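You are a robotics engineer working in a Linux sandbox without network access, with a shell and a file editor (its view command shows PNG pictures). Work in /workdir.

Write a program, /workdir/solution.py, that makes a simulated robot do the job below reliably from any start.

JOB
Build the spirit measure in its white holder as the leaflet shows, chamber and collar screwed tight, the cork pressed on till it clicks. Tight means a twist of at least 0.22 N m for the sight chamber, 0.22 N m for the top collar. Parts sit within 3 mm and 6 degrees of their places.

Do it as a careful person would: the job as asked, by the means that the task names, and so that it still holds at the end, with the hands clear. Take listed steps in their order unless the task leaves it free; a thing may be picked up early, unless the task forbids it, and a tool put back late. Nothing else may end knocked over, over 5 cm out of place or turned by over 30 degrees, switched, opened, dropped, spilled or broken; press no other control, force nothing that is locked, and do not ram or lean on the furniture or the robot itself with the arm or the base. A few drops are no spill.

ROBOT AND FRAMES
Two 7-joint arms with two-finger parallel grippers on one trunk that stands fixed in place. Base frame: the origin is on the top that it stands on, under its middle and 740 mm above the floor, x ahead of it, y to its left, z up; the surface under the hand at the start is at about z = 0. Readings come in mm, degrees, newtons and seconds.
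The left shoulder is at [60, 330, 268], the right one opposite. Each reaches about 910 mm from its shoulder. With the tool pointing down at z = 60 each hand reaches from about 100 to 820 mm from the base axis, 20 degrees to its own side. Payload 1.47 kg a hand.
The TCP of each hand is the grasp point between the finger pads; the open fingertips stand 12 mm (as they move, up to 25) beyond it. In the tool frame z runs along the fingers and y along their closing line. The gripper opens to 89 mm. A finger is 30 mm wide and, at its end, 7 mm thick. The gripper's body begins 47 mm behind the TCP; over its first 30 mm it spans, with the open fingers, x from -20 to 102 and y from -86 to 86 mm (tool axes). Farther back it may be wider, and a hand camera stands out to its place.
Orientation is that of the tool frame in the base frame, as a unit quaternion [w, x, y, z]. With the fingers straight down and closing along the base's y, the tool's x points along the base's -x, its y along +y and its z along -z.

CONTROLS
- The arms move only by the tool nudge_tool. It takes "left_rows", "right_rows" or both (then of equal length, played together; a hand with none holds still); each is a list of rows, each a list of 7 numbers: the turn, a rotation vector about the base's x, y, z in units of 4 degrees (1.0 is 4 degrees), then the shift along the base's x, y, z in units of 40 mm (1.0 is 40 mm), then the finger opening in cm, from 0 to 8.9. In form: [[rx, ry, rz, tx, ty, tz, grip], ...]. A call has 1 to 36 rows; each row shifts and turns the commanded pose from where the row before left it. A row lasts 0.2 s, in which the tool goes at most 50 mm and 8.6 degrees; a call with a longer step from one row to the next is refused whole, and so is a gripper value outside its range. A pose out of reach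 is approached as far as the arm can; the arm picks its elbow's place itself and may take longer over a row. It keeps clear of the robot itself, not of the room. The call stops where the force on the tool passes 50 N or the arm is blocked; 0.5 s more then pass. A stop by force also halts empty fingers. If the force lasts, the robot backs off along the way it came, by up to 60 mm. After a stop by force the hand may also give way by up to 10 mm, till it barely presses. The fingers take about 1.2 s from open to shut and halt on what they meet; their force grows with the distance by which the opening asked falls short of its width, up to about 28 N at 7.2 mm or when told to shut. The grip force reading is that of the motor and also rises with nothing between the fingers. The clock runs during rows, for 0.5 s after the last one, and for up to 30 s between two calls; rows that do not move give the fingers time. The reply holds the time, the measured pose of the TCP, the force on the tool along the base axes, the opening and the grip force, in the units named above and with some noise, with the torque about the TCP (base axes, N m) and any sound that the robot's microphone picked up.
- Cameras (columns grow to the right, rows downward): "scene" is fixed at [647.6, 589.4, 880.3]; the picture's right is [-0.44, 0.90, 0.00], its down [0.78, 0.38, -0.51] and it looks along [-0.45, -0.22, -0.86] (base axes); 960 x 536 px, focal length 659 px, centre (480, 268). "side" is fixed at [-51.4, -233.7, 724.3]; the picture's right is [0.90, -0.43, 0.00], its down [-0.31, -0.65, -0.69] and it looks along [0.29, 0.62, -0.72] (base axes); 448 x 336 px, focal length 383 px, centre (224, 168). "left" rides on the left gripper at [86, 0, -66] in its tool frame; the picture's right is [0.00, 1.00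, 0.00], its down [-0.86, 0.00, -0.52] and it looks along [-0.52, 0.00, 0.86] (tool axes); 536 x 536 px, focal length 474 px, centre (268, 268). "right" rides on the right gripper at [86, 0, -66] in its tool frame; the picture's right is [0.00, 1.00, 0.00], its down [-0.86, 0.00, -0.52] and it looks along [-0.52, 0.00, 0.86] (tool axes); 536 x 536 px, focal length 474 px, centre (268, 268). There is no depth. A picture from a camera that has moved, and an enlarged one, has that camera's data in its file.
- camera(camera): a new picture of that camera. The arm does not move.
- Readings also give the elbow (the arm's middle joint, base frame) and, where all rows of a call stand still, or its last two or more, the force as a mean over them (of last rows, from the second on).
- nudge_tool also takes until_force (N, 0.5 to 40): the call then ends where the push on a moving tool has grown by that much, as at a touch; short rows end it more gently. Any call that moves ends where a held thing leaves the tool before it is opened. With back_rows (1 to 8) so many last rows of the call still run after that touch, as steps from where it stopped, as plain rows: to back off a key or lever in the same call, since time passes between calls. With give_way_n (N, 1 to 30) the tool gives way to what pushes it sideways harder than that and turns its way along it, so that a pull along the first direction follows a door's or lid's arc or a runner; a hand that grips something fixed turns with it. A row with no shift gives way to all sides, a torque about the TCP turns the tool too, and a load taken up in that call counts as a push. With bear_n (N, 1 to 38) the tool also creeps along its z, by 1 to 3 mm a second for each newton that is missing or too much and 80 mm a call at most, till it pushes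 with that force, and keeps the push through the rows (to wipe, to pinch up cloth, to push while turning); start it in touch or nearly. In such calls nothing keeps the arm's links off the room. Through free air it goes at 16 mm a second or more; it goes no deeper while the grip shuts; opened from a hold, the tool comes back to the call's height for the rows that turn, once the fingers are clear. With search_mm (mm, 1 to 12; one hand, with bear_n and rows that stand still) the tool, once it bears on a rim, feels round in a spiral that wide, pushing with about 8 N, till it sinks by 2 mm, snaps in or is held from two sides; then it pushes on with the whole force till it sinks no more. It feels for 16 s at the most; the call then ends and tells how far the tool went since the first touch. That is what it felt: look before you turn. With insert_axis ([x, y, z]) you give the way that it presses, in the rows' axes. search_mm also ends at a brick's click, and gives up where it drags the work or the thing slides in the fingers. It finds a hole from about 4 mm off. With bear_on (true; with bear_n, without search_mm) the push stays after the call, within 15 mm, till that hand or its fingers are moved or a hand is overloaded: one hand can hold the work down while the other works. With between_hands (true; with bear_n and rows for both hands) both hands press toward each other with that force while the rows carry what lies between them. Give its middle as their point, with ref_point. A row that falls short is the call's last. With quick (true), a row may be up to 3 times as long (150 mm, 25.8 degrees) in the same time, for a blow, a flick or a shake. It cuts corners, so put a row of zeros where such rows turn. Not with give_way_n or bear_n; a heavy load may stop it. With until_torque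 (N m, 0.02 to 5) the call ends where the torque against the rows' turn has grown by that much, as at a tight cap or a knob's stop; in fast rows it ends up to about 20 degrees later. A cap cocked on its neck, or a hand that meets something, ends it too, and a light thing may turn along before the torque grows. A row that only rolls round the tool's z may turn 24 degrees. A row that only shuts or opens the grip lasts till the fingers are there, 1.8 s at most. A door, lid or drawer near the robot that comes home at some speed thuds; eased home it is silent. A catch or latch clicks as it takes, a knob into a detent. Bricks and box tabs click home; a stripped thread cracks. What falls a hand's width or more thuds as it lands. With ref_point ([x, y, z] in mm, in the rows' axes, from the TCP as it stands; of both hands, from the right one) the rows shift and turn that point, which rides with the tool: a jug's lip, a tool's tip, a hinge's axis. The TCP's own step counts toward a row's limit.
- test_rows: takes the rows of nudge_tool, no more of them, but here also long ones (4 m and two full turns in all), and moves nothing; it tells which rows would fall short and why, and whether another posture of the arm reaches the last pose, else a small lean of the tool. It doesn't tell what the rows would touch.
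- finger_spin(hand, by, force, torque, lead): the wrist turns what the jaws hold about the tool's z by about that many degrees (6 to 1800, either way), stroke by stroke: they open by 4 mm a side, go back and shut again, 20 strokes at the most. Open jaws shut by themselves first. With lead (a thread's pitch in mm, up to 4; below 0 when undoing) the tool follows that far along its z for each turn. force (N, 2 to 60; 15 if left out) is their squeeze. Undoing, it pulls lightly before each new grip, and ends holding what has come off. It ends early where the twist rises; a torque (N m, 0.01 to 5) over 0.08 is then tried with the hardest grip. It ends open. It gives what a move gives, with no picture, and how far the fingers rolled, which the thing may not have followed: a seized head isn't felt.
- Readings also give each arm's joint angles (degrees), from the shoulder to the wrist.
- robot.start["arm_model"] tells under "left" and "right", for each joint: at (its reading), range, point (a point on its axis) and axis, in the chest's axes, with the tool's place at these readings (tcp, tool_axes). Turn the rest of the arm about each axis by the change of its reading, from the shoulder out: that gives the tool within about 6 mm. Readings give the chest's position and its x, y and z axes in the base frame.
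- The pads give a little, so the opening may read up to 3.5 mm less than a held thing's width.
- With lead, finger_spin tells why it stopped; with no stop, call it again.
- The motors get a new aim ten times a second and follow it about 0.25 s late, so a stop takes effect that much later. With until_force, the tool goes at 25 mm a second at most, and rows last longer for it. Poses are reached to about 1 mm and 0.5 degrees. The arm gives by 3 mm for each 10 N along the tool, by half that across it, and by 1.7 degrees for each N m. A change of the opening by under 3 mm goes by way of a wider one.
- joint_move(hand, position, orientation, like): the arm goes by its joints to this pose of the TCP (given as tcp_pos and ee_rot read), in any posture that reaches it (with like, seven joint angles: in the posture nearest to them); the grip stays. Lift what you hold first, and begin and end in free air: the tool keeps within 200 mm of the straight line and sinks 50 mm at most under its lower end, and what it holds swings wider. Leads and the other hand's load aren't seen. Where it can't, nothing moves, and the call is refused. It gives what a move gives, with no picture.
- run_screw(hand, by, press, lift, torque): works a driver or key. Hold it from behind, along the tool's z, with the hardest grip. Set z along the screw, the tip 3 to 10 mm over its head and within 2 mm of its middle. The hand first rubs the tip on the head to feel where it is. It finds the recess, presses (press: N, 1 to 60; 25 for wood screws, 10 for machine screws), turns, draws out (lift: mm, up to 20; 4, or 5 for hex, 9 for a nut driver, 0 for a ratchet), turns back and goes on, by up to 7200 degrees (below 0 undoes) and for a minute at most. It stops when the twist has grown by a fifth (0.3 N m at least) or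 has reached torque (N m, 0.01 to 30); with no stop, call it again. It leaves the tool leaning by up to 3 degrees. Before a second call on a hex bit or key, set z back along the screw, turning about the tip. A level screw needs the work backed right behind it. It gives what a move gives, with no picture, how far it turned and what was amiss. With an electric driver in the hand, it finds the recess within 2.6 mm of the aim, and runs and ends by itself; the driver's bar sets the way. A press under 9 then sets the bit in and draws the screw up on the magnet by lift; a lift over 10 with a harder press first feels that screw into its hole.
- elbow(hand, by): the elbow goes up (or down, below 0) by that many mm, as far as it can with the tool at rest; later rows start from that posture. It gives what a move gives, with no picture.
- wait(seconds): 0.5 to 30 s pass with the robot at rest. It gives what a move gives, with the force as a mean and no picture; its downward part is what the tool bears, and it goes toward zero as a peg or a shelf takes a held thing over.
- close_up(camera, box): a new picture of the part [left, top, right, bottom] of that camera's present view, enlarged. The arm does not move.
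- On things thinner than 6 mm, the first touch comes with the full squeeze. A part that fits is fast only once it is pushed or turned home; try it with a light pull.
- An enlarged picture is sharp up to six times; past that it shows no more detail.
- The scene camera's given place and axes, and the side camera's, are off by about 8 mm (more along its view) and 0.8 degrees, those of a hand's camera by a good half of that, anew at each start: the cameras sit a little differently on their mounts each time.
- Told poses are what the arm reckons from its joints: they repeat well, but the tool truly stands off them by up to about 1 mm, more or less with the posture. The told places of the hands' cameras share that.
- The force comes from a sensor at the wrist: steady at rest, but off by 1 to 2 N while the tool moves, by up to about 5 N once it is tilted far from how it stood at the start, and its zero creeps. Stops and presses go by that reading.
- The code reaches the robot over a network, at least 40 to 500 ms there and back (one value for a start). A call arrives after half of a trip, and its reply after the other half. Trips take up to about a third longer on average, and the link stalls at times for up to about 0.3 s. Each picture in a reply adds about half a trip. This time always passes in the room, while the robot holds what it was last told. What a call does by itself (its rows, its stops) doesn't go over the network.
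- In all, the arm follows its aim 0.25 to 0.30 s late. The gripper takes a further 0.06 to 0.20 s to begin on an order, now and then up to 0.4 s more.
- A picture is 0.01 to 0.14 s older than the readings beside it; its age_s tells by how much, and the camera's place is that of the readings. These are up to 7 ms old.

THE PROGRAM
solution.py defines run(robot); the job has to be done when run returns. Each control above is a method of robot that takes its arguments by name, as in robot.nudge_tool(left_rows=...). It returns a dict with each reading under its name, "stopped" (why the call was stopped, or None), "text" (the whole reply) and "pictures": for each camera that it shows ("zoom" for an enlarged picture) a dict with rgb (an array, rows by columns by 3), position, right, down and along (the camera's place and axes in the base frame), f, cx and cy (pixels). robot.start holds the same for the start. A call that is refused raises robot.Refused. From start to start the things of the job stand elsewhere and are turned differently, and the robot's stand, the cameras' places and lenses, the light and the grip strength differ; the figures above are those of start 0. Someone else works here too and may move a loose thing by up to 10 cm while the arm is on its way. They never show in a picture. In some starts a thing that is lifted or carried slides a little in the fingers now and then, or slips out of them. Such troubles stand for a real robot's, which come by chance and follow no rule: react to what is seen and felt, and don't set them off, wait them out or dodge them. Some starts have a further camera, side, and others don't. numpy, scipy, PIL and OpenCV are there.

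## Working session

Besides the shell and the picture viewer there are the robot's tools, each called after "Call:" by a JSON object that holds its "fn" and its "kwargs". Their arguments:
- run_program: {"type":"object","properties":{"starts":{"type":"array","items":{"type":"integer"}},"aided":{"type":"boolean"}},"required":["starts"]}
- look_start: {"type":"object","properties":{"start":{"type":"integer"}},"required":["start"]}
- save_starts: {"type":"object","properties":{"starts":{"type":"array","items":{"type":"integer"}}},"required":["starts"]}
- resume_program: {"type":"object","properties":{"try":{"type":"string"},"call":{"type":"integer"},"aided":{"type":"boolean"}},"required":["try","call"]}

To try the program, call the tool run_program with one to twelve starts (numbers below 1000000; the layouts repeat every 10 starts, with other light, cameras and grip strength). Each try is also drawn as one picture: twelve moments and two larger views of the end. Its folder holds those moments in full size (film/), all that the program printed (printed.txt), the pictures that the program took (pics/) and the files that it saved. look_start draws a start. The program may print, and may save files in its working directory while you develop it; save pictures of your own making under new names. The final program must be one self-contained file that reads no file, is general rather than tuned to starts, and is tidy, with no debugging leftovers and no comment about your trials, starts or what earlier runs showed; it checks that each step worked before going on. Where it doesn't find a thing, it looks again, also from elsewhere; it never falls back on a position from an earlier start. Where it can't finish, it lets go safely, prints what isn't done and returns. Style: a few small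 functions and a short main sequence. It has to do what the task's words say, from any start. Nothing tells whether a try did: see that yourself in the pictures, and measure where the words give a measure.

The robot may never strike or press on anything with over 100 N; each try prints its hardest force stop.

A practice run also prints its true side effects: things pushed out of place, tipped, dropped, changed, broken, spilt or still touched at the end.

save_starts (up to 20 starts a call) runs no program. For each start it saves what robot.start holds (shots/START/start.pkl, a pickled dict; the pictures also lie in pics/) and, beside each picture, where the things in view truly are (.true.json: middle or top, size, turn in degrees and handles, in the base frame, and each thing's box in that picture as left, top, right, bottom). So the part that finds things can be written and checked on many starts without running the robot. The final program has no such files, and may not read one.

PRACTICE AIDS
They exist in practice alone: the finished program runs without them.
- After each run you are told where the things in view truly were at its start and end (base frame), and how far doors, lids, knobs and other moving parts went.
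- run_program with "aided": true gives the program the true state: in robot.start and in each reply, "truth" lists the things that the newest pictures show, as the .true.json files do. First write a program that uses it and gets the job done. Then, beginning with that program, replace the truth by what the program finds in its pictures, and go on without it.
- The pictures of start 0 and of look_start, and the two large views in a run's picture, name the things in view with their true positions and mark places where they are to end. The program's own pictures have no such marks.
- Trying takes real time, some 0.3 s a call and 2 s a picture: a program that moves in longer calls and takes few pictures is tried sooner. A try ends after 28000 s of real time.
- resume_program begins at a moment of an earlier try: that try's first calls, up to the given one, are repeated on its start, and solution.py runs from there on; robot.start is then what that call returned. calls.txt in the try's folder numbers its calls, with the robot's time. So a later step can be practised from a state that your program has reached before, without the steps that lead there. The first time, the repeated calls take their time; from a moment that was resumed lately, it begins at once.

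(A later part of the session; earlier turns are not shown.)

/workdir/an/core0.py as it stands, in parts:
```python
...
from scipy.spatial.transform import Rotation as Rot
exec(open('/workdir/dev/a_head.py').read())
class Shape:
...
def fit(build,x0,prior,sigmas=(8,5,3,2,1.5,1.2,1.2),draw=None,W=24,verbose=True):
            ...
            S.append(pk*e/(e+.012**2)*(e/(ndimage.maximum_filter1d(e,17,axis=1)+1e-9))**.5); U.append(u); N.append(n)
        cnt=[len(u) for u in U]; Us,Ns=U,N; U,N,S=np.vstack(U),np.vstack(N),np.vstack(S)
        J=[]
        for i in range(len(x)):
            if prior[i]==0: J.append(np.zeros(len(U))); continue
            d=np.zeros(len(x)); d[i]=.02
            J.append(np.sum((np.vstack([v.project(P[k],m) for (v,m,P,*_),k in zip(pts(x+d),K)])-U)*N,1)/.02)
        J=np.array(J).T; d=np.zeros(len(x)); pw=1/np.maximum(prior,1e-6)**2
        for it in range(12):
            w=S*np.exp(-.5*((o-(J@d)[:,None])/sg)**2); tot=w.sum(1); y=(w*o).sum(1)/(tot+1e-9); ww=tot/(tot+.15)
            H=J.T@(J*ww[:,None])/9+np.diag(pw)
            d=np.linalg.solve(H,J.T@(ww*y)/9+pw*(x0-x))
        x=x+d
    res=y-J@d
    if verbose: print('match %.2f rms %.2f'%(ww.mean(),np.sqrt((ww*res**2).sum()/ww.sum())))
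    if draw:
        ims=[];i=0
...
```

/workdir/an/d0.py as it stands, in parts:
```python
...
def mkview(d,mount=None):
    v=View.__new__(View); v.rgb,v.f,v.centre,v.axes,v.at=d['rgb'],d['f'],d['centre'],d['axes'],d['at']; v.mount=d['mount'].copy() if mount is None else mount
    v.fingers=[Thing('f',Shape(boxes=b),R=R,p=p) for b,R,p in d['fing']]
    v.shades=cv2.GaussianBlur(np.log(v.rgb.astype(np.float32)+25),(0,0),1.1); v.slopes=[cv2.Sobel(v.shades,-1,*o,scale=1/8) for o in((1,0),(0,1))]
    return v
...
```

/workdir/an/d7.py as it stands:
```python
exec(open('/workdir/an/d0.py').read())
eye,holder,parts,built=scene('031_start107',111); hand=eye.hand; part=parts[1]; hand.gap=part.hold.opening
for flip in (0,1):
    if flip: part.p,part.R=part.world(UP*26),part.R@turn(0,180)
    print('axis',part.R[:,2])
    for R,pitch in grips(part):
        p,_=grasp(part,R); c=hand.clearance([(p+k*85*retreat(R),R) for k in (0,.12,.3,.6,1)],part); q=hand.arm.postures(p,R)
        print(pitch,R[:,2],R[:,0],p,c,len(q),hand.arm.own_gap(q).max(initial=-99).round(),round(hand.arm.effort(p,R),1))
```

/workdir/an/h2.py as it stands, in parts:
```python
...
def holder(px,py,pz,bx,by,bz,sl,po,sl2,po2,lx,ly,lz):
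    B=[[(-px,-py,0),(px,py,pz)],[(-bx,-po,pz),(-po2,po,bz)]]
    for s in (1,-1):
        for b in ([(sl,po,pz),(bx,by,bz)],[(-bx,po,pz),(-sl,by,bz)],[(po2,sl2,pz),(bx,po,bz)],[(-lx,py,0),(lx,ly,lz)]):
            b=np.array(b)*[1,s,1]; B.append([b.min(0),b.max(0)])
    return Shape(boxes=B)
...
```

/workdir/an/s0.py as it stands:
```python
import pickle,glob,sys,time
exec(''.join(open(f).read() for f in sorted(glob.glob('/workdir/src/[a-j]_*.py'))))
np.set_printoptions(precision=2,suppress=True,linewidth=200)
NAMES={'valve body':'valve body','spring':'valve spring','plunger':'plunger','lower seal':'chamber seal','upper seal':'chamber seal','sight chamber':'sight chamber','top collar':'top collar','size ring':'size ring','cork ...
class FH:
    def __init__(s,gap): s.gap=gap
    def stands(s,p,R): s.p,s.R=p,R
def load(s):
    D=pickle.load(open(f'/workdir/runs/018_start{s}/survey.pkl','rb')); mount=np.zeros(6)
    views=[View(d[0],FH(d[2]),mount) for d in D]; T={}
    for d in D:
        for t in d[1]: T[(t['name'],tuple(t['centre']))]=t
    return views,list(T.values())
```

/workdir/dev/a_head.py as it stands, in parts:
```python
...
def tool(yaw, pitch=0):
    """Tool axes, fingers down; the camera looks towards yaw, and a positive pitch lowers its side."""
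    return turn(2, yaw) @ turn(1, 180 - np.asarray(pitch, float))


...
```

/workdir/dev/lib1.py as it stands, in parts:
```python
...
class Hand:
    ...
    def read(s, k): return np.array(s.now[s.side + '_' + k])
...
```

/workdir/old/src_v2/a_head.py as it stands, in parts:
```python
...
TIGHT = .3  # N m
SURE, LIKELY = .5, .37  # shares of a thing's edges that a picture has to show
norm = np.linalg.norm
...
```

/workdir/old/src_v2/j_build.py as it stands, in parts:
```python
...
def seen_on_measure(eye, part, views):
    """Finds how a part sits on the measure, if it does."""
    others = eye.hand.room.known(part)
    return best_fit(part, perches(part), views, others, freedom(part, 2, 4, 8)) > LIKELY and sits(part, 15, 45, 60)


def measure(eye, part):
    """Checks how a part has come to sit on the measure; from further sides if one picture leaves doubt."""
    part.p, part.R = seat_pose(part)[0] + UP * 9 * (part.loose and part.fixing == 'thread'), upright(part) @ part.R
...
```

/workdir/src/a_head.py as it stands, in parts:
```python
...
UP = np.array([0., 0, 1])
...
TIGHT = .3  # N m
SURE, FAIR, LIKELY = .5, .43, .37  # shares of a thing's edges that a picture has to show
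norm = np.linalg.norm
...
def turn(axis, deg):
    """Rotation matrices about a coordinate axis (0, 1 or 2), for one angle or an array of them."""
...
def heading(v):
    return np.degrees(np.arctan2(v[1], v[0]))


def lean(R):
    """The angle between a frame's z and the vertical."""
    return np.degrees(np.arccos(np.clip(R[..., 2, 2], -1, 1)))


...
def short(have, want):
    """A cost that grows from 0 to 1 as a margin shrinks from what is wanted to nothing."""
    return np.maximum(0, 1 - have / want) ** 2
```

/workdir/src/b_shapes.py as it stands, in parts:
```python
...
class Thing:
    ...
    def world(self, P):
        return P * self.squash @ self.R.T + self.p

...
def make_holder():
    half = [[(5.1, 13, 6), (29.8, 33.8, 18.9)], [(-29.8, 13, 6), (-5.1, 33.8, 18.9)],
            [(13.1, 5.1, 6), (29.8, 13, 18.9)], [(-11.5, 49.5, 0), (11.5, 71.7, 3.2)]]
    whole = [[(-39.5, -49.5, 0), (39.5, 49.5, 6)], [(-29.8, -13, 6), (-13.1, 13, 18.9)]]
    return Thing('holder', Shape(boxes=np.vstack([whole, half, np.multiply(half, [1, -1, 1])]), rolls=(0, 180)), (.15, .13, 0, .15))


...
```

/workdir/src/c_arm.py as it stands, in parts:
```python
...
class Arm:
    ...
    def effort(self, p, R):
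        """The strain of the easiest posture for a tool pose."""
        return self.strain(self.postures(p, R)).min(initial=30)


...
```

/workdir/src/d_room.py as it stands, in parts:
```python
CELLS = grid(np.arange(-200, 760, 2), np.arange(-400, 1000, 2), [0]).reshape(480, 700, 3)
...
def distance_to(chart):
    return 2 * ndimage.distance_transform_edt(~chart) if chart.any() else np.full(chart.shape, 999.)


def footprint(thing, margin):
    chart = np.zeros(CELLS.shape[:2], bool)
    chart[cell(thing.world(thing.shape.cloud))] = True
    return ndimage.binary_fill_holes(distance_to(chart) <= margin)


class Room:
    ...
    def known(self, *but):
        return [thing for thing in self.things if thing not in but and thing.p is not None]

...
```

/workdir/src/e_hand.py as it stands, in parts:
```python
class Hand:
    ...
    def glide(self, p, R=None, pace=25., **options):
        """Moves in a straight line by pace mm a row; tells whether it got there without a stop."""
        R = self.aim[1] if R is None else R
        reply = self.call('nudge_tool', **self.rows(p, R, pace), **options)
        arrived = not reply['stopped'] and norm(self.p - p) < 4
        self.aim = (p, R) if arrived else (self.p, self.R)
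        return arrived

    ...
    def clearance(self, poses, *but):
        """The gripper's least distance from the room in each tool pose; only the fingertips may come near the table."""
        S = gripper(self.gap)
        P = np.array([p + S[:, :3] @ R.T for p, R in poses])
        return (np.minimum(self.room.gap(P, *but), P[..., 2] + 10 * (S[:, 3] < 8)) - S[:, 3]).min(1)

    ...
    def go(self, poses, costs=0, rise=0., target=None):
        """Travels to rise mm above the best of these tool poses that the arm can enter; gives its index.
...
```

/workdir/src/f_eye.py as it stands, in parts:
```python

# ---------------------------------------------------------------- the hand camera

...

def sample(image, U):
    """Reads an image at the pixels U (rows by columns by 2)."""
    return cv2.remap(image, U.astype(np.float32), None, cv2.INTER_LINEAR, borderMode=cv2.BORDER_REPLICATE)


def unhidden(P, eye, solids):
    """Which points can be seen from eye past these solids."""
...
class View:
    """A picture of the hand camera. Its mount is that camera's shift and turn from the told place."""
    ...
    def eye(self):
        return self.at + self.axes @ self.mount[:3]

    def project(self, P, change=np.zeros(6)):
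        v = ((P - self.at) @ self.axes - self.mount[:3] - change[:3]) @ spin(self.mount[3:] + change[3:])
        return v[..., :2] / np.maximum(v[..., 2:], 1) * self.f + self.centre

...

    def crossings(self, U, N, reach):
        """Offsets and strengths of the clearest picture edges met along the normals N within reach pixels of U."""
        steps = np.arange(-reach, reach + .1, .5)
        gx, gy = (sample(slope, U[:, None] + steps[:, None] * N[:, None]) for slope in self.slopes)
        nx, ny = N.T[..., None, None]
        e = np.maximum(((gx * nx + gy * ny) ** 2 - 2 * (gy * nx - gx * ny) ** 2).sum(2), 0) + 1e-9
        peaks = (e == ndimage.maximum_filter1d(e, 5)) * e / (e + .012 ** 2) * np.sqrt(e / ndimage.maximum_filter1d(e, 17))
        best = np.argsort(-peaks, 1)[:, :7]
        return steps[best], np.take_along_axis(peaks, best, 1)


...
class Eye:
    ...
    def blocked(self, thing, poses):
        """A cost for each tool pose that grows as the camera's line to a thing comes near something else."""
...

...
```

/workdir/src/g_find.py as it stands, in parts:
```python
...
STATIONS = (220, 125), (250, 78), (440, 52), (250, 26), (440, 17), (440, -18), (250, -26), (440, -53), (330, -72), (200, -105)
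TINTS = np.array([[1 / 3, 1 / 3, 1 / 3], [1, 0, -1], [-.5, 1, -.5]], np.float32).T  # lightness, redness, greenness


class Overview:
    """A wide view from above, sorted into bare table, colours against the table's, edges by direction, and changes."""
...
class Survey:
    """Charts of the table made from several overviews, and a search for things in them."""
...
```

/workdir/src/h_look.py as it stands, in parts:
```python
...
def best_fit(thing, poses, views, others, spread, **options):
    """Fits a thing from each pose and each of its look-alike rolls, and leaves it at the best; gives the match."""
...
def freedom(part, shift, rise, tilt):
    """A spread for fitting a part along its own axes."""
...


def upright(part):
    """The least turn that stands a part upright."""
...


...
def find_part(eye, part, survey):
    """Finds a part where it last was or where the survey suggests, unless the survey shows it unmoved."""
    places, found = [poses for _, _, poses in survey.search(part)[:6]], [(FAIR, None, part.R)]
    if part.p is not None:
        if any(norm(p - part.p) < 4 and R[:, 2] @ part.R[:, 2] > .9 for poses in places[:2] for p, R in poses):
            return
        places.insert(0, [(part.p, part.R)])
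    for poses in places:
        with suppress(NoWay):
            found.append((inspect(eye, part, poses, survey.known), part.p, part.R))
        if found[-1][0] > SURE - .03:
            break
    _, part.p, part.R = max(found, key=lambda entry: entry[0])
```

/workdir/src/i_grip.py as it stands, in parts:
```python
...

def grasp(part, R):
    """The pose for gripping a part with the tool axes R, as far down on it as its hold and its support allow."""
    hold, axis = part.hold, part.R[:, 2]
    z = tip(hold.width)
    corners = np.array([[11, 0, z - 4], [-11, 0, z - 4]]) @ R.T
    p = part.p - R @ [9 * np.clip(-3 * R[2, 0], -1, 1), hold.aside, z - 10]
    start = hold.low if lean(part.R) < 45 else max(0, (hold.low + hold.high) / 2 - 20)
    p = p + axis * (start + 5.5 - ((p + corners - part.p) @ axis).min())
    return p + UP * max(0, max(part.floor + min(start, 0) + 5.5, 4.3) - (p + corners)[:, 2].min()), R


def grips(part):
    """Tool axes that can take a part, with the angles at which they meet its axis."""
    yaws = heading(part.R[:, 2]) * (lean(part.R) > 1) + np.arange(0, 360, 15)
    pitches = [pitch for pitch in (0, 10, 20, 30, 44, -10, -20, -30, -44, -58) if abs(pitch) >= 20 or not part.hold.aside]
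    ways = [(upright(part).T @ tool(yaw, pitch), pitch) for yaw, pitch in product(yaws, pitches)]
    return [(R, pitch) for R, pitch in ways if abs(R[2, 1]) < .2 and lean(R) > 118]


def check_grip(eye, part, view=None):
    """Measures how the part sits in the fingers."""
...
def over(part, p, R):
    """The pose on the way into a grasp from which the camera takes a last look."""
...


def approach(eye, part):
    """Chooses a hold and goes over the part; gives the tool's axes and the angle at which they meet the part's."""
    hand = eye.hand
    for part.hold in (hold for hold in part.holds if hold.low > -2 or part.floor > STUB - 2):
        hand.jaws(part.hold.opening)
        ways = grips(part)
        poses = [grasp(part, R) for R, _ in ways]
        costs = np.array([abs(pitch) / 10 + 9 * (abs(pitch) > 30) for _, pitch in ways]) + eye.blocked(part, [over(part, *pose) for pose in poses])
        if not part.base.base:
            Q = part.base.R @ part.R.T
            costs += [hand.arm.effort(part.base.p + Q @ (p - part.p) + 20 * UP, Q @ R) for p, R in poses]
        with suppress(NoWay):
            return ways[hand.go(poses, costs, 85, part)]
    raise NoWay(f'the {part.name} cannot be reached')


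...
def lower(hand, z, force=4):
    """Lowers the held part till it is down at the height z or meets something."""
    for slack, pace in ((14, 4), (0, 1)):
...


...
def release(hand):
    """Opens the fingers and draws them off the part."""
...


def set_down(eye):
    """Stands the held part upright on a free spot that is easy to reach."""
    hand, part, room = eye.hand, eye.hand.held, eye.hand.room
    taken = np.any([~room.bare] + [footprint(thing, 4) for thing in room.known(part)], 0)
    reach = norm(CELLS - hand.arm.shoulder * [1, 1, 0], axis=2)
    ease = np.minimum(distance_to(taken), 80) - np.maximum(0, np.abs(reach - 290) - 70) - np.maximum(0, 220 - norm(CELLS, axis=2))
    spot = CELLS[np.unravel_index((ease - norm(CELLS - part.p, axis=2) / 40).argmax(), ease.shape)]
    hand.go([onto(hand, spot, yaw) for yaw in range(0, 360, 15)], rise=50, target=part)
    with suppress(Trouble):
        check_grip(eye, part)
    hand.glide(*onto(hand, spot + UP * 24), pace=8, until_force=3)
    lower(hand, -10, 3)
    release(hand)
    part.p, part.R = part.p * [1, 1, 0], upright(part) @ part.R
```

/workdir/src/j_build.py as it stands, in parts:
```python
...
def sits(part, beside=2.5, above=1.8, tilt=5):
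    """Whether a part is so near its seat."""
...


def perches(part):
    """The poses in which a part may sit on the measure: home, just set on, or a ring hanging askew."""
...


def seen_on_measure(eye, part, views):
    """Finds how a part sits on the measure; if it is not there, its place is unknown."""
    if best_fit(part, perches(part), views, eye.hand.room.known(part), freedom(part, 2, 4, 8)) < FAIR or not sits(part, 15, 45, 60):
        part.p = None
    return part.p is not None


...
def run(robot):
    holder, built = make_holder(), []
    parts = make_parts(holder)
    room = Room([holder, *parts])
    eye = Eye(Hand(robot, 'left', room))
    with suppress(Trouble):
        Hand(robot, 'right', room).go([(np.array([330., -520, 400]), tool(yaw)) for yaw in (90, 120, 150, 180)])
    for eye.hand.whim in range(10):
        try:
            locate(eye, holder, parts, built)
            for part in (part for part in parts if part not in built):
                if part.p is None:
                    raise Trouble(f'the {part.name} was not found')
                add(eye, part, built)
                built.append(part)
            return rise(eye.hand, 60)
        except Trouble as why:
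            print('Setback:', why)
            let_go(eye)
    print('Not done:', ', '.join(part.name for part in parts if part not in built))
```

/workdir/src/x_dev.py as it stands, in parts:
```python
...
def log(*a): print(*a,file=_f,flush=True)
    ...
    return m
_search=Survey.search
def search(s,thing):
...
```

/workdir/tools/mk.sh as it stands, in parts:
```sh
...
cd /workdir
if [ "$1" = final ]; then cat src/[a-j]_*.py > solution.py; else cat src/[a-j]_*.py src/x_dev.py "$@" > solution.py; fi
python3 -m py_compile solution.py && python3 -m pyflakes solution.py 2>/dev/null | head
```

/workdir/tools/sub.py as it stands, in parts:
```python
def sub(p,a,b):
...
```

```bash
cd /workdir; cat > an/d10.py <<'E'
exec(open('/workdir/an/d0.py').read())
for run in sys.argv[1:]:
    C=pickle.load(open(f'/workdir/runs/{run}/cal.pkl','rb')); p,R=C[-2]; old=C[0]['mount'].copy(); mount=np.zeros(6)
    views=[mkview(d,mount) for d in C[:-2]]; holder=make_holder(); t0=time.time()
    m=best_fit(holder,[(p+[3,-2,0],R@turn(2,2))],views,[],[3,3,0,0,0,3],loose=[3,3,5,.4,.4,.4])
    print(run,f'{m:.2f}',old,mount,p,holder.p,f'{time.time()-t0:.0f}s',flush=True)
E
OMP_NUM_THREADS=1 python3 an/d10.py 031_start10{0,1,2,3,6,7}
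```

```text
031_start100 0.70 [ 0.26  6.71  7.27 -0.01 -0.27 -0.4 ] [ 0.12  6.96  7.21  0.02 -0.25 -0.38] [306.12 351.12  -0.  ] [306.11 351.06  -0.  ] 8s
031_start101 0.72 [ 4.13 -2.22 -4.48  0.    0.13  0.12] [ 4.09 -1.79 -4.68  0.05  0.14  0.13] [305.31 450.47  -0.  ] [305.29 450.43  -0.  ] 8s
031_start102 0.72 [ 1.99  0.41 -4.43  0.25  0.39 -0.21] [ 2.22  0.97 -4.34  0.35  0.34 -0.21] [305.76 400.88  -0.  ] [305.54 400.82  -0.  ] 8s
031_start103 0.69 [-3.89 -2.67  5.76  0.39  0.44  0.24] [-3.74 -2.25  5.54  0.44  0.4   0.23] [304.77 198.86   0.  ] [304.66 198.86   0.  ] 9s
031_start106 0.68 [-0.55 -3.76  1.29  0.19 -0.28  0.64] [-0.61 -3.16  0.92  0.28 -0.23  0.58] [305.07 400.01   0.  ] [305.07 400.13   0.  ] 8s
031_start107 0.71 [ 1.37 -3.09 -0.72  0.02 -0.17  0.06] [ 1.41 -2.87 -0.82  0.03 -0.17  0.06] [305.69 400.71   0.  ] [305.79 400.67   0.  ] 8s
```

```bash
cd /workdir; cat > /tmp/p1.py <<'E'
exec(open('/workdir/tools/sub.py').read())
sub('i_grip.py','''    pitches = [pitch for pitch in (0, 10, 20, 30, 44, -10, -20, -30, -44, -58) if abs(pitch) >= 20 or not part.hold.aside]
''','''    pitches = [pitch for pitch in PITCHES if abs(pitch) >= 20 or not part.hold.aside]
''')
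sub('i_grip.py','''def grasp(part, R):''','''PITCHES = 0, 10, 20, 30, 44, 75, 90, 130, -10, -20, -30, -44, -58, -75, -90, -130


def grasp(part, R):''')
sub('i_grip.py','''        costs = np.array([abs(pitch) / 10 + 9 * (abs(pitch) > 30) for _, pitch in ways]) + eye.blocked(part, [over(part, *pose) for pose in poses])
''','''        costs = eye.blocked(part, [over(part, *pose) for pose in poses])
        costs += [abs(pitch) / 10 + 9 * (abs(pitch) > 30) + 9 * (abs(pitch) > 60) for _, pitch in ways]
''')
s=open('/workdir/src/i_grip.py').read(); i=s.index('def set_down(eye):'); j=s.index('# ------',i) if '# ------' in s[i:] else len(s)
s=s[:i]+'''def free_spot(hand):
    """A bare place on the table, with room around it and easy to reach."""
    taken = np.any([~hand.room.bare] + [footprint(thing, 4) for thing in hand.room.known(hand.held)], 0)
    reach = norm(CELLS - hand.arm.shoulder * [1, 1, 0], axis=2)
    ease = np.minimum(distance_to(taken), 80) - np.maximum(0, np.abs(reach - 310) - 60) - np.maximum(0, 220 - norm(CELLS, axis=2))
    return CELLS[np.unravel_index((ease - norm(CELLS - hand.held.p, axis=2) / 40).argmax(), ease.shape)]


def resting(hand, spot, Q):
    """The tool pose that has the held part, turned by Q, resting with its middle over the spot."""
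    part = hand.held
    lowest = ((part.world(part.shape.rims) - hand.p) @ Q[2]).min()
    return spot - np.r_[Q[:2] @ (part.middle - hand.p), lowest], Q @ hand.R


def set_down(eye):
    """Puts the held part on a free spot: upright if the grip allows, else lying so that the next grip will."""
    hand, part, spot = eye.hand, eye.hand.held, free_spot(eye.hand)
    yaws, Q, costs = np.arange(0, 360, 15), upright(part), 0
    standing = lean(Q @ hand.R) > 116
    if not standing:
        Q = max(turn(1, 90) @ turn(2, np.array([90, 270]) - heading(Q @ hand.R[:, 1])) @ Q, key=lambda Q: lean(Q @ hand.R))
        later = [(spot + turn(2, yaw) @ [16, 0, 28], tool(yaw, -46)) for yaw in yaws]
        costs = 12 * short(hand.clearance(later, part), 14) + [hand.arm.effort(*pose) for pose in later]
    hand.go([resting(hand, spot, turn(2, yaw) @ Q) for yaw in yaws], costs, 50, part)
    with suppress(Trouble):
        check_grip(eye, part)
    hand.glide(*resting(hand, spot + UP * 24, upright(part) if standing else np.eye(3)), pace=8, until_force=3)
    lower(hand, -10, 3)
    release(hand)
    part.p = part.p - UP * part.floor


'''+s[j:]
open('/workdir/src/i_grip.py','w').write(s)
sub('f_eye.py','''    def crossings(self, U, N, reach):''','''    def redness(self, thing, others):
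        """How much redder than blue the picture is where a thing should show."""
        P = thing.world(thing.shape.cloud)
        P = P[unhidden(P, self.eye, [*others, *self.fingers])]
        return np.mean(sample(self.shades, self.project(P)[None]) @ TINTS[:, 1]) if len(P) else 0

    def crossings(self, U, N, reach):''')
sub('g_find.py','''TINTS = np.array([[1 / 3, 1 / 3, 1 / 3], [1, 0, -1], [-.5, 1, -.5]], np.float32).T  # lightness, redness, greenness
''','')
sub('f_eye.py','''

def sample(image, U):''','''TINTS = np.array([[1 / 3, 1 / 3, 1 / 3], [1, 0, -1], [-.5, 1, -.5]], np.float32).T  # lightness, redness, greenness


def sample(image, U):''')
sub('j_build.py','''    if best_fit(part, perches(part), views, eye.hand.room.known(part), freedom(part, 2, 4, 8)) < FAIR or not sits(part, 15, 45, 60):
        part.p = None
''','''    others = eye.hand.room.known(part)
    match = best_fit(part, perches(part), views, others, freedom(part, 2, 4, 8))
    pale = part.fixing == 'rubber' and max(view.redness(part, others) for view in views) < .45
    if match < SURE or pale or not sits(part, 15, 45, 60):
        part.p = None
''')
sub('h_look.py','''[(FAIR, None, part.R)]''','''[(SURE - .04, None, part.R)]''')
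sub('h_look.py','''> SURE - .03:''','''> SURE:''')
sub('a_head.py','''SURE, FAIR, LIKELY = .5, .43, .37 ''','''SURE, LIKELY = .5, .37 ''')
sub('j_build.py','''in range(10):''','''in range(12):''')
sub('x_dev.py','''_search=Survey.search''','''_red=View.redness
def redness(s,t,o): r=_red(s,t,o); log(f'  RED {r:.2f}'); return r
View.redness=redness
_search=Survey.search''')
E
python3 /tmp/p1.py && tools/mk.sh; sed -n 8,14p src/f_eye.py;  OMP_NUM_THREADS=1 python3 an/d7.py | head -12
```

```text
def sample(image, U):
    """Reads an image at the pixels U (rows by columns by 2)."""
    return cv2.remap(image, U.astype(np.float32), None, cv2.INTER_LINEAR, borderMode=cv2.BORDER_REPLICATE)


def unhidden(P, eye, solids):
axis [ 1.   -0.01  0.  ]
30 [-0.87  0.01 -0.5 ] [-0.5   0.    0.87] [257.08 415.71  25.53] [-26.64 -18.76  -7.78  -4.3   10.29] 25 131.0 0.7
44 [-0.72  0.01 -0.7 ] [-0.7   0.01  0.72] [256.14 415.72  28.  ] [-16.28  -6.89  -1.     3.79  16.77] 13 113.0 0.8
75 [-0.26  0.   -0.97] [-0.97  0.01  0.26] [249.46 415.77  28.6 ] [ 6.43  9.55 17.76 22.34 31.98] 15 56.0 0.6
90 [ 0. -0. -1.] [-1.    0.01 -0.  ] [244.41 415.81  26.5 ] [ 5.62 10.08 20.05 29.   40.24] 9 7.0 9.3
130 [ 0.64 -0.01 -0.77] [-0.77  0.01 -0.64] [228.35 415.94  28.63] [11.53 21.11 32.65 46.08 62.86] 0 -99.0 30.0
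-30 [-0.87  0.01 -0.5 ] [ 0.5  -0.   -0.87] [257.08 415.71  25.53] [-29.65 -20.81  -7.78  -4.3  -13.08] 33 131.0 0.0
-44 [-0.72  0.01 -0.7 ] [ 0.7  -0.01 -0.72] [256.14 415.72  28.  ] [-16.28  -6.89  -1.     3.75  13.29] 21 130.0 0.0
-58 [-0.53  0.   -0.85] [ 0.85 -0.01 -0.53] [253.85 415.74  29.12] [-3.55  6.13  9.15 12.56 23.35] 2 128.0 0.2
-75 [-0.26  0.   -0.97] [ 0.97 -0.01 -0.26] [249.46 415.77  28.6 ] [ 6.43  9.55 17.76 22.34 31.98] 23 65.0 0.2
-90 [ 0. -0. -1.] [ 1.   -0.01  0.  ] [244.41 415.81  26.5 ] [ 5.62 10.08 20.05 29.   40.24] 16 7.0 6.5
-130 [ 0.64 -0.01 -0.77] [ 0.77 -0.01  0.64] [228.35 415.94  28.63] [11.53 21.11 35.49 53.72 74.23] 0 -99.0 30.0
```

Call:
{"fn": "run_program", "kwargs": {"starts": [107,104,105,108,109,113], "aided": true}}

```text
start 107: the program ran to its end; ended at 850 s after 434 calls; force stops 0; side effects: none; picture: runs/032_start107/film.png
truly, at the start (base frame, mm): valve body middle [233.0, 292.0, 30.0], turned 52.0 degrees; valve spring middle [240.0, 416.0, 7.0], turned -90.0 degrees; plunger middle [141.0, 580.0, 25.0], turned -48.0 degrees; chamber seal middle [256.0, 618.0, 21.0], turned -4.0 degrees; chamber seal middle [251.0, 538.0, 21.0], turned -4.0 degrees; size ring middle [381.0, 249.0, 6.0], turned -134.0 degrees; sight chamber middle [430.0, 426.0, 34.0], turned -102.0 degrees; top collar middle [415.0, 336.0, 27.0], turned 47.0 degrees; bottle cork middle [180.0, 213.0, 13.0], turned 12.0 degrees; linen organiser middle [152.0, 910.0, 18.0], turned -180.0 degrees; shaker mat middle [255.0, 35.0, 3.0], turned -90.0 degrees; small shaker middle [250.0, -153.0, 68.0], turned -90.0 degrees; shaker leaflet middle [559.0, -180.0, 133.0], turned -90.0 degrees; drying board middle [293.0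, 576.0, 16.0], turned -94.0 degrees; divider middle [380.0, 745.0, 34.0], turned 180.0 degrees; divider rest middle [380.0, 745.0, 10.0], turned 180.0 degrees
truly, at the end (base frame, mm): valve body middle [312.0, 401.0, 36.0], turned -89.0 degrees; valve spring middle [306.0, 401.0, 65.0], turned 89.0 degrees; plunger middle [306.0, 401.0, 83.0], turned -137.0 degrees; chamber seal middle [305.0, 401.0, 49.0], turned 28.0 degrees; chamber seal middle [305.0, 401.0, 105.0], turned -80.0 degrees; size ring middle [306.0, 401.0, 134.0], turned -104.0 degrees; sight chamber middle [305.0, 400.0, 86.0], turned -77.0 degrees; top collar middle [305.0, 400.0, 135.0], turned 67.0 degrees; bottle cork middle [305.0, 400.0, 153.0], turned 40.0 degrees; measure leaflet middle [607.0, 392.0, 133.0], turned -87.0 degrees; drying board middle [293.0, 576.0, 16.0], turned -94.0 degrees; grip block middle [335.0, -380.0, 61.0], turned -90.0 degrees; mixing ball middle [335.0, -458.0, 26.0], turned 0.0 degrees; shaker tray middle [285.0, -380.0, 7.0], turned -90.0 degrees; divider middle [380.0, 745.0, 34.0], turned 180.0 degrees; neck seal middle [335.0, -302.0, 9.0], turned 0.0 degrees
Setback: the valve body was not found
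t=850 real=888 calls=434

start 104: the program ran to its end; ended at 1560 s after 803 calls; force stops 0; side effects: none; picture: runs/032_start104/film.png
truly, at the start (base frame, mm): valve body middle [94.0, 223.0, 30.0], turned 82.0 degrees; valve spring middle [225.0, 561.0, 13.0], turned -162.0 degrees; plunger middle [364.0, 549.0, 25.0], turned -43.0 degrees; chamber seal middle [306.0, 497.0, 21.0], turned 8.0 degrees; chamber seal middle [318.0, 418.0, 21.0], turned 8.0 degrees; size ring middle [425.0, 280.0, 6.0], turned 66.0 degrees; sight chamber middle [368.0, 191.0, 34.0], turned 141.0 degrees; top collar middle [249.0, 122.0, 27.0], turned 150.0 degrees; bottle cork middle [208.0, 301.0, 13.0], turned -6.0 degrees; drying board middle [352.0, 463.0, 16.0], turned -82.0 degrees; divider middle [380.0, 645.0, 34.0], turned 180.0 degrees; measure leaflet middle [593.0, 321.0, 133.0], turned -91.0 degrees; shaker mat middle [255.0, -65.0, 3.0], turned -90.0 degrees; divider rest middle [380.0, 645.0, 10.0], turned 180.0 degrees; shaker leaflet middle [559.0, -280.0, 133.0], turned -90.0 degrees; straw cup middle [513.0, 650.0, 35.0], turned 0.0 degrees
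truly, at the end (base frame, mm): valve body middle [311.0, 301.0, 36.0], turned -90.0 degrees; valve spring middle [305.0, 301.0, 65.0], turned 75.0 degrees; plunger middle [305.0, 301.0, 83.0], turned -153.0 degrees; chamber seal middle [305.0, 301.0, 105.0], turned -97.0 degrees; chamber seal middle [306.0, 301.0, 49.0], turned -37.0 degrees; size ring middle [306.0, 301.0, 134.0], turned -54.0 degrees; sight chamber middle [305.0, 301.0, 86.0], turned -49.0 degrees; top collar middle [305.0, 301.0, 135.0], turned -43.0 degrees; bottle cork middle [305.0, 301.0, 153.0], turned 173.0 degrees; drying board middle [352.0, 463.0, 16.0], turned -82.0 degrees; grip block middle [335.0, -480.0, 61.0], turned -90.0 degrees; measure leaflet middle [607.0, 312.0, 133.0], turned -89.0 degrees; mixing ball middle [335.0, -558.0, 26.0], turned 0.0 degrees; shaker tray middle [285.0, -480.0, 7.0], turned -90.0 degrees; neck seal middle [335.0, -402.0, 9.0], turned 0.0 degrees; divider middle [380.0, 645.0, 34.0], turned 180.0 degrees
Setback: the valve body is not in the fingers
Setback: the valve body was not found
Setback: the valve body does not go onto the holder
Setback: the valve body is not in the fingers
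Setback: the valve body was not found
Setback: the valve body does not go onto the holder
t=1560 real=1419 calls=803

start 105: the program ran to its end; ended at 726 s after 353 calls; force stops 0; side effects: none; picture: runs/032_start105/film.png
truly, at the start (base frame, mm): valve body middle [137.0, 519.0, 30.0], turned -98.0 degrees; valve spring middle [363.0, 798.0, 13.0], turned 42.0 degrees; plunger middle [356.0, 554.0, 25.0], turned -173.0 degrees; chamber seal middle [182.0, 737.0, 21.0], turned 1.0 degrees; chamber seal middle [183.0, 658.0, 21.0], turned 1.0 degrees; size ring middle [55.0, 780.0, 6.0], turned 16.0 degrees; sight chamber middle [341.0, 468.0, 34.0], turned -158.0 degrees; top collar middle [17.0, 547.0, 27.0], turned -166.0 degrees; bottle cork middle [344.0, 303.0, 13.0], turned -99.0 degrees; shaker leaflet middle [509.0, -30.0, 133.0], turned -90.0 degrees; drying board middle [222.0, 698.0, 16.0], turned -89.0 degrees; small shaker middle [200.0, -3.0, 68.0], turned -90.0 degrees; grip block middle [285.0, -230.0, 61.0], turned -90.0 degrees; divider middle [330.0, 895.0, 34.0], turned 180.0 degrees; divider rest middle [330.0, 895.0, 10.0], turned 180.0 degrees; linen organiser middle [102.0, 1060.0, 18.0], turned -180.0 degrees
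truly, at the end (base frame, mm): valve body middle [262.0, 550.0, 36.0], turned -89.0 degrees; valve spring middle [255.0, 551.0, 65.0], turned 23.0 degrees; plunger middle [255.0, 552.0, 83.0], turned -158.0 degrees; chamber seal middle [255.0, 551.0, 49.0], turned -21.0 degrees; chamber seal middle [255.0, 551.0, 105.0], turned -33.0 degrees; size ring middle [256.0, 551.0, 134.0], turned -28.0 degrees; sight chamber middle [255.0, 550.0, 86.0], turned -137.0 degrees; top collar middle [255.0, 550.0, 135.0], turned 139.0 degrees; bottle cork middle [255.0, 550.0, 153.0], turned -39.0 degrees; drying board middle [222.0, 698.0, 16.0], turned -89.0 degrees; measure leaflet middle [510.0, 439.0, 133.0], turned -84.0 degrees; mixing ball middle [285.0, -308.0, 26.0], turned 0.0 degrees; divider middle [330.0, 895.0, 34.0], turned 180.0 degrees; grip block middle [285.0, -230.0, 61.0], turned -90.0 degrees
t=726 real=774 calls=353

start 108: the program ran to its end; ended at 636 s after 318 calls; force stops 0; side effects: none; picture: runs/032_start108/film.png
truly, at the start (base frame, mm): valve body middle [115.0, 614.0, 30.0], turned 0.0 degrees; valve spring middle [96.0, 419.0, 13.0], turned 78.0 degrees; plunger middle [141.0, 491.0, 25.0], turned -172.0 degrees; chamber seal middle [225.0, 653.0, 21.0], turned 8.0 degrees; chamber seal middle [236.0, 574.0, 21.0], turned 8.0 degrees; size ring middle [437.0, 436.0, 6.0], turned 60.0 degrees; sight chamber middle [248.0, 317.0, 34.0], turned -178.0 degrees; top collar middle [181.0, 345.0, 27.0], turned 107.0 degrees; bottle cork middle [395.0, 325.0, 13.0], turned -6.0 degrees; shaker leaflet middle [559.0, -130.0, 133.0], turned -90.0 degrees; small shaker middle [250.0, -103.0, 68.0], turned -90.0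 degrees; linen organiser middle [152.0, 960.0, 18.0], turned -180.0 degrees; drying board middle [270.0, 619.0, 16.0], turned -82.0 degrees; shaker mat middle [255.0, 85.0, 3.0], turned -90.0 degrees; measure leaflet middle [592.0, 353.0, 133.0], turned -89.0 degrees; divider middle [380.0, 795.0, 34.0], turned 180.0 degrees
truly, at the end (base frame, mm): valve body middle [312.0, 450.0, 36.0], turned -89.0 degrees; valve spring middle [305.0, 450.0, 65.0], turned 52.0 degrees; plunger middle [305.0, 450.0, 83.0], turned 162.0 degrees; chamber seal middle [305.0, 450.0, 105.0], turned -34.0 degrees; chamber seal middle [306.0, 450.0, 49.0], turned -14.0 degrees; size ring middle [306.0, 450.0, 134.0], turned 75.0 degrees; sight chamber middle [305.0, 450.0, 86.0], turned -155.0 degrees; top collar middle [305.0, 450.0, 135.0], turned 116.0 degrees; bottle cork middle [305.0, 450.0, 153.0], turned 24.0 degrees; drying board middle [270.0, 619.0, 16.0], turned -82.0 degrees; measure leaflet middle [592.0, 353.0, 133.0], turned -89.0 degrees; grip block middle [335.0, -330.0, 61.0], turned -90.0 degrees; mixing ball middle [335.0, -408.0, 26.0], turned 0.0 degrees; divider middle [380.0, 795.0, 34.0], turned 180.0 degrees; shaker tray middle [285.0, -330.0, 7.0], turned -90.0 degrees
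t=636 real=703 calls=318

start 109: the program ran to its end; ended at 662 s after 320 calls; force stops 0; side effects: none; picture: runs/032_start109/film.png
truly, at the start (base frame, mm): valve body middle [158.0, 483.0, 30.0], turned 83.0 degrees; valve spring middle [340.0, 266.0, 13.0], turned -83.0 degrees; plunger middle [374.0, 675.0, 25.0], turned 167.0 degrees; chamber seal middle [262.0, 585.0, 21.0], turned 13.0 degrees; chamber seal middle [281.0, 507.0, 21.0], turned 13.0 degrees; size ring middle [322.0, 204.0, 6.0], turned 96.0 degrees; sight chamber middle [434.0, 415.0, 34.0], turned 73.0 degrees; top collar middle [233.0, 225.0, 27.0], turned 135.0 degrees; bottle cork middle [428.0, 323.0, 13.0], turned 81.0 degrees; measure leaflet middle [589.0, 321.0, 133.0], turned -94.0 degrees; drying board middle [310.0, 555.0, 16.0], turned -77.0 degrees; shaker mat middle [255.0, 35.0, 3.0], turned -90.0 degrees; divider middle [380.0, 745.0, 34.0], turned 180.0 degrees; small shaker middle [250.0, -153.0, 68.0], turned -90.0 degrees; shaker leaflet middle [559.0, -180.0, 133.0], turned -90.0 degrees; straw cup middle [513.0, 750.0, 35.0], turned 0.0 degrees
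truly, at the end (base frame, mm): valve body middle [312.0, 401.0, 36.0], turned -90.0 degrees; plunger middle [306.0, 399.0, 83.0], turned 139.0 degrees; chamber seal middle [305.0, 401.0, 105.0], turned -32.0 degrees; chamber seal middle [306.0, 400.0, 49.0], turned 0.0 degrees; size ring middle [306.0, 401.0, 134.0], turned 141.0 degrees; sight chamber middle [305.0, 401.0, 86.0], turned 61.0 degrees; top collar middle [305.0, 401.0, 135.0], turned 171.0 degrees; bottle cork middle [305.0, 401.0, 153.0], turned 91.0 degrees; drying board middle [310.0, 555.0, 16.0], turned -77.0 degrees; measure leaflet middle [589.0, 321.0, 133.0], turned -94.0 degrees; grip block middle [335.0, -380.0, 61.0], turned -90.0 degrees; mixing ball middle [335.0, -458.0, 26.0], turned 0.0 degrees; shaker tray middle [285.0, -380.0, 7.0], turned -90.0 degrees; divider middle [380.0, 745.0, 34.0], turned 180.0 degrees; neck seal middle [335.0, -302.0, 9.0], turned 0.0 degrees
t=662 real=666 calls=320

start 113: the program ran to its end; ended at 679 s after 364 calls; force stops 0; side effects: none; picture: runs/032_start113/film.png
truly, at the start (base frame, mm): valve body middle [371.0, 240.0, 30.0], turned -103.0 degrees; valve spring middle [232.0, 281.0, 13.0], turned 61.0 degrees; plunger middle [366.0, 477.0, 25.0], turned 156.0 degrees; chamber seal middle [222.0, 433.0, 21.0], turned 1.0 degrees; chamber seal middle [224.0, 353.0, 21.0], turned 1.0 degrees; size ring middle [159.0, 109.0, 6.0], turned -174.0 degrees; sight chamber middle [176.0, -11.0, 34.0], turned -133.0 degrees; top collar middle [37.0, 179.0, 27.0], turned -21.0 degrees; bottle cork middle [223.0, 229.0, 13.0], turned -46.0 degrees; divider middle [380.0, 545.0, 34.0], turned 180.0 degrees; divider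 rest middle [380.0, 545.0, 10.0], turned 180.0 degrees; measure leaflet middle [578.0, 154.0, 133.0], turned -96.0 degrees; straw cup middle [513.0, 550.0, 35.0], turned 0.0 degrees; drying board middle [263.0, 393.0, 16.0], turned -89.0 degrees; linen organiser middle [152.0, 710.0, 18.0], turned -180.0 degrees; shaker mat middle [255.0, -165.0, 3.0], turned -90.0 degrees
truly, at the end (base frame, mm): valve body middle [312.0, 200.0, 36.0], turned -89.0 degrees; valve spring middle [306.0, 200.0, 65.0], turned 44.0 degrees; plunger middle [306.0, 200.0, 83.0], turned 112.0 degrees; chamber seal middle [305.0, 200.0, 49.0], turned -59.0 degrees; chamber seal middle [305.0, 200.0, 105.0], turned -34.0 degrees; size ring middle [305.0, 200.0, 134.0], turned -144.0 degrees; sight chamber middle [305.0, 200.0, 86.0], turned -99.0 degrees; top collar middle [305.0, 200.0, 135.0], turned -13.0 degrees; bottle cork middle [305.0, 200.0, 153.0], turned -16.0 degrees; grip block middle [335.0, -580.0, 61.0], turned -90.0 degrees; measure leaflet middle [578.0, 154.0, 133.0], turned -96.0 degrees; drying board middle [263.0, 393.0, 16.0], turned -89.0 degrees; neck seal middle [335.0, -502.0, 9.0], turned 0.0 degrees; small shaker middle [250.0, -353.0, 68.0], turned -90.0 degrees; mixing ball middle [335.0, -658.0, 26.0], turned 0.0 degrees; shaker tray middle [285.0, -580.0, 7.0], turned -90.0 degrees
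Setback: the size ring is no longer where it was
t=679 real=677 calls=364
```

```bash
cd /workdir && ls && ls runs | tail -12 && wc -l src/*.py && cat tools/sum.sh
```

```text
__pycache__
an
dev
ex
old
pics
runs
shots
solution.py
src
start0
tools
031_start100
031_start101
031_start102
031_start103
031_start106
031_start107
032_start104
032_start105
032_start107
032_start108
032_start109
032_start113
   63 src/a_head.py
  159 src/b_shapes.py
   99 src/c_arm.py
   48 src/d_room.py
  129 src/e_hand.py
  148 src/f_eye.py
  159 src/g_find.py
   91 src/h_look.py
  147 src/i_grip.py
  225 src/j_build.py
   83 src/x_dev.py
   15 src/y_resume.py
 1366 total
#!/bin/bash
# sum.sh run_dir: key events
for d in "$@"; do echo "== $d"; 
grep -aE "SLID|TROUBLE|REFUSED|^PRESS|^LET_GO|^LOCATE|^SET_DOWN|^END|Traceback|Error|MOUNT| OFF " $d/log.txt | cut -c1-170
grep -aE "FIT" $d/log.txt | awk '{for(i=1;i<=NF;i++) if($i ~ /^m=/){m=substr($i,3); if(m+0<0.47) print}}' | cut -c1-170
grep -aE "^    #" $d/log.txt | grep -aE "thud|crack|blocked|left the tool|passed|50 N" | cut -c1-200
cat $d/printed.txt | cut -c1-200
done
```

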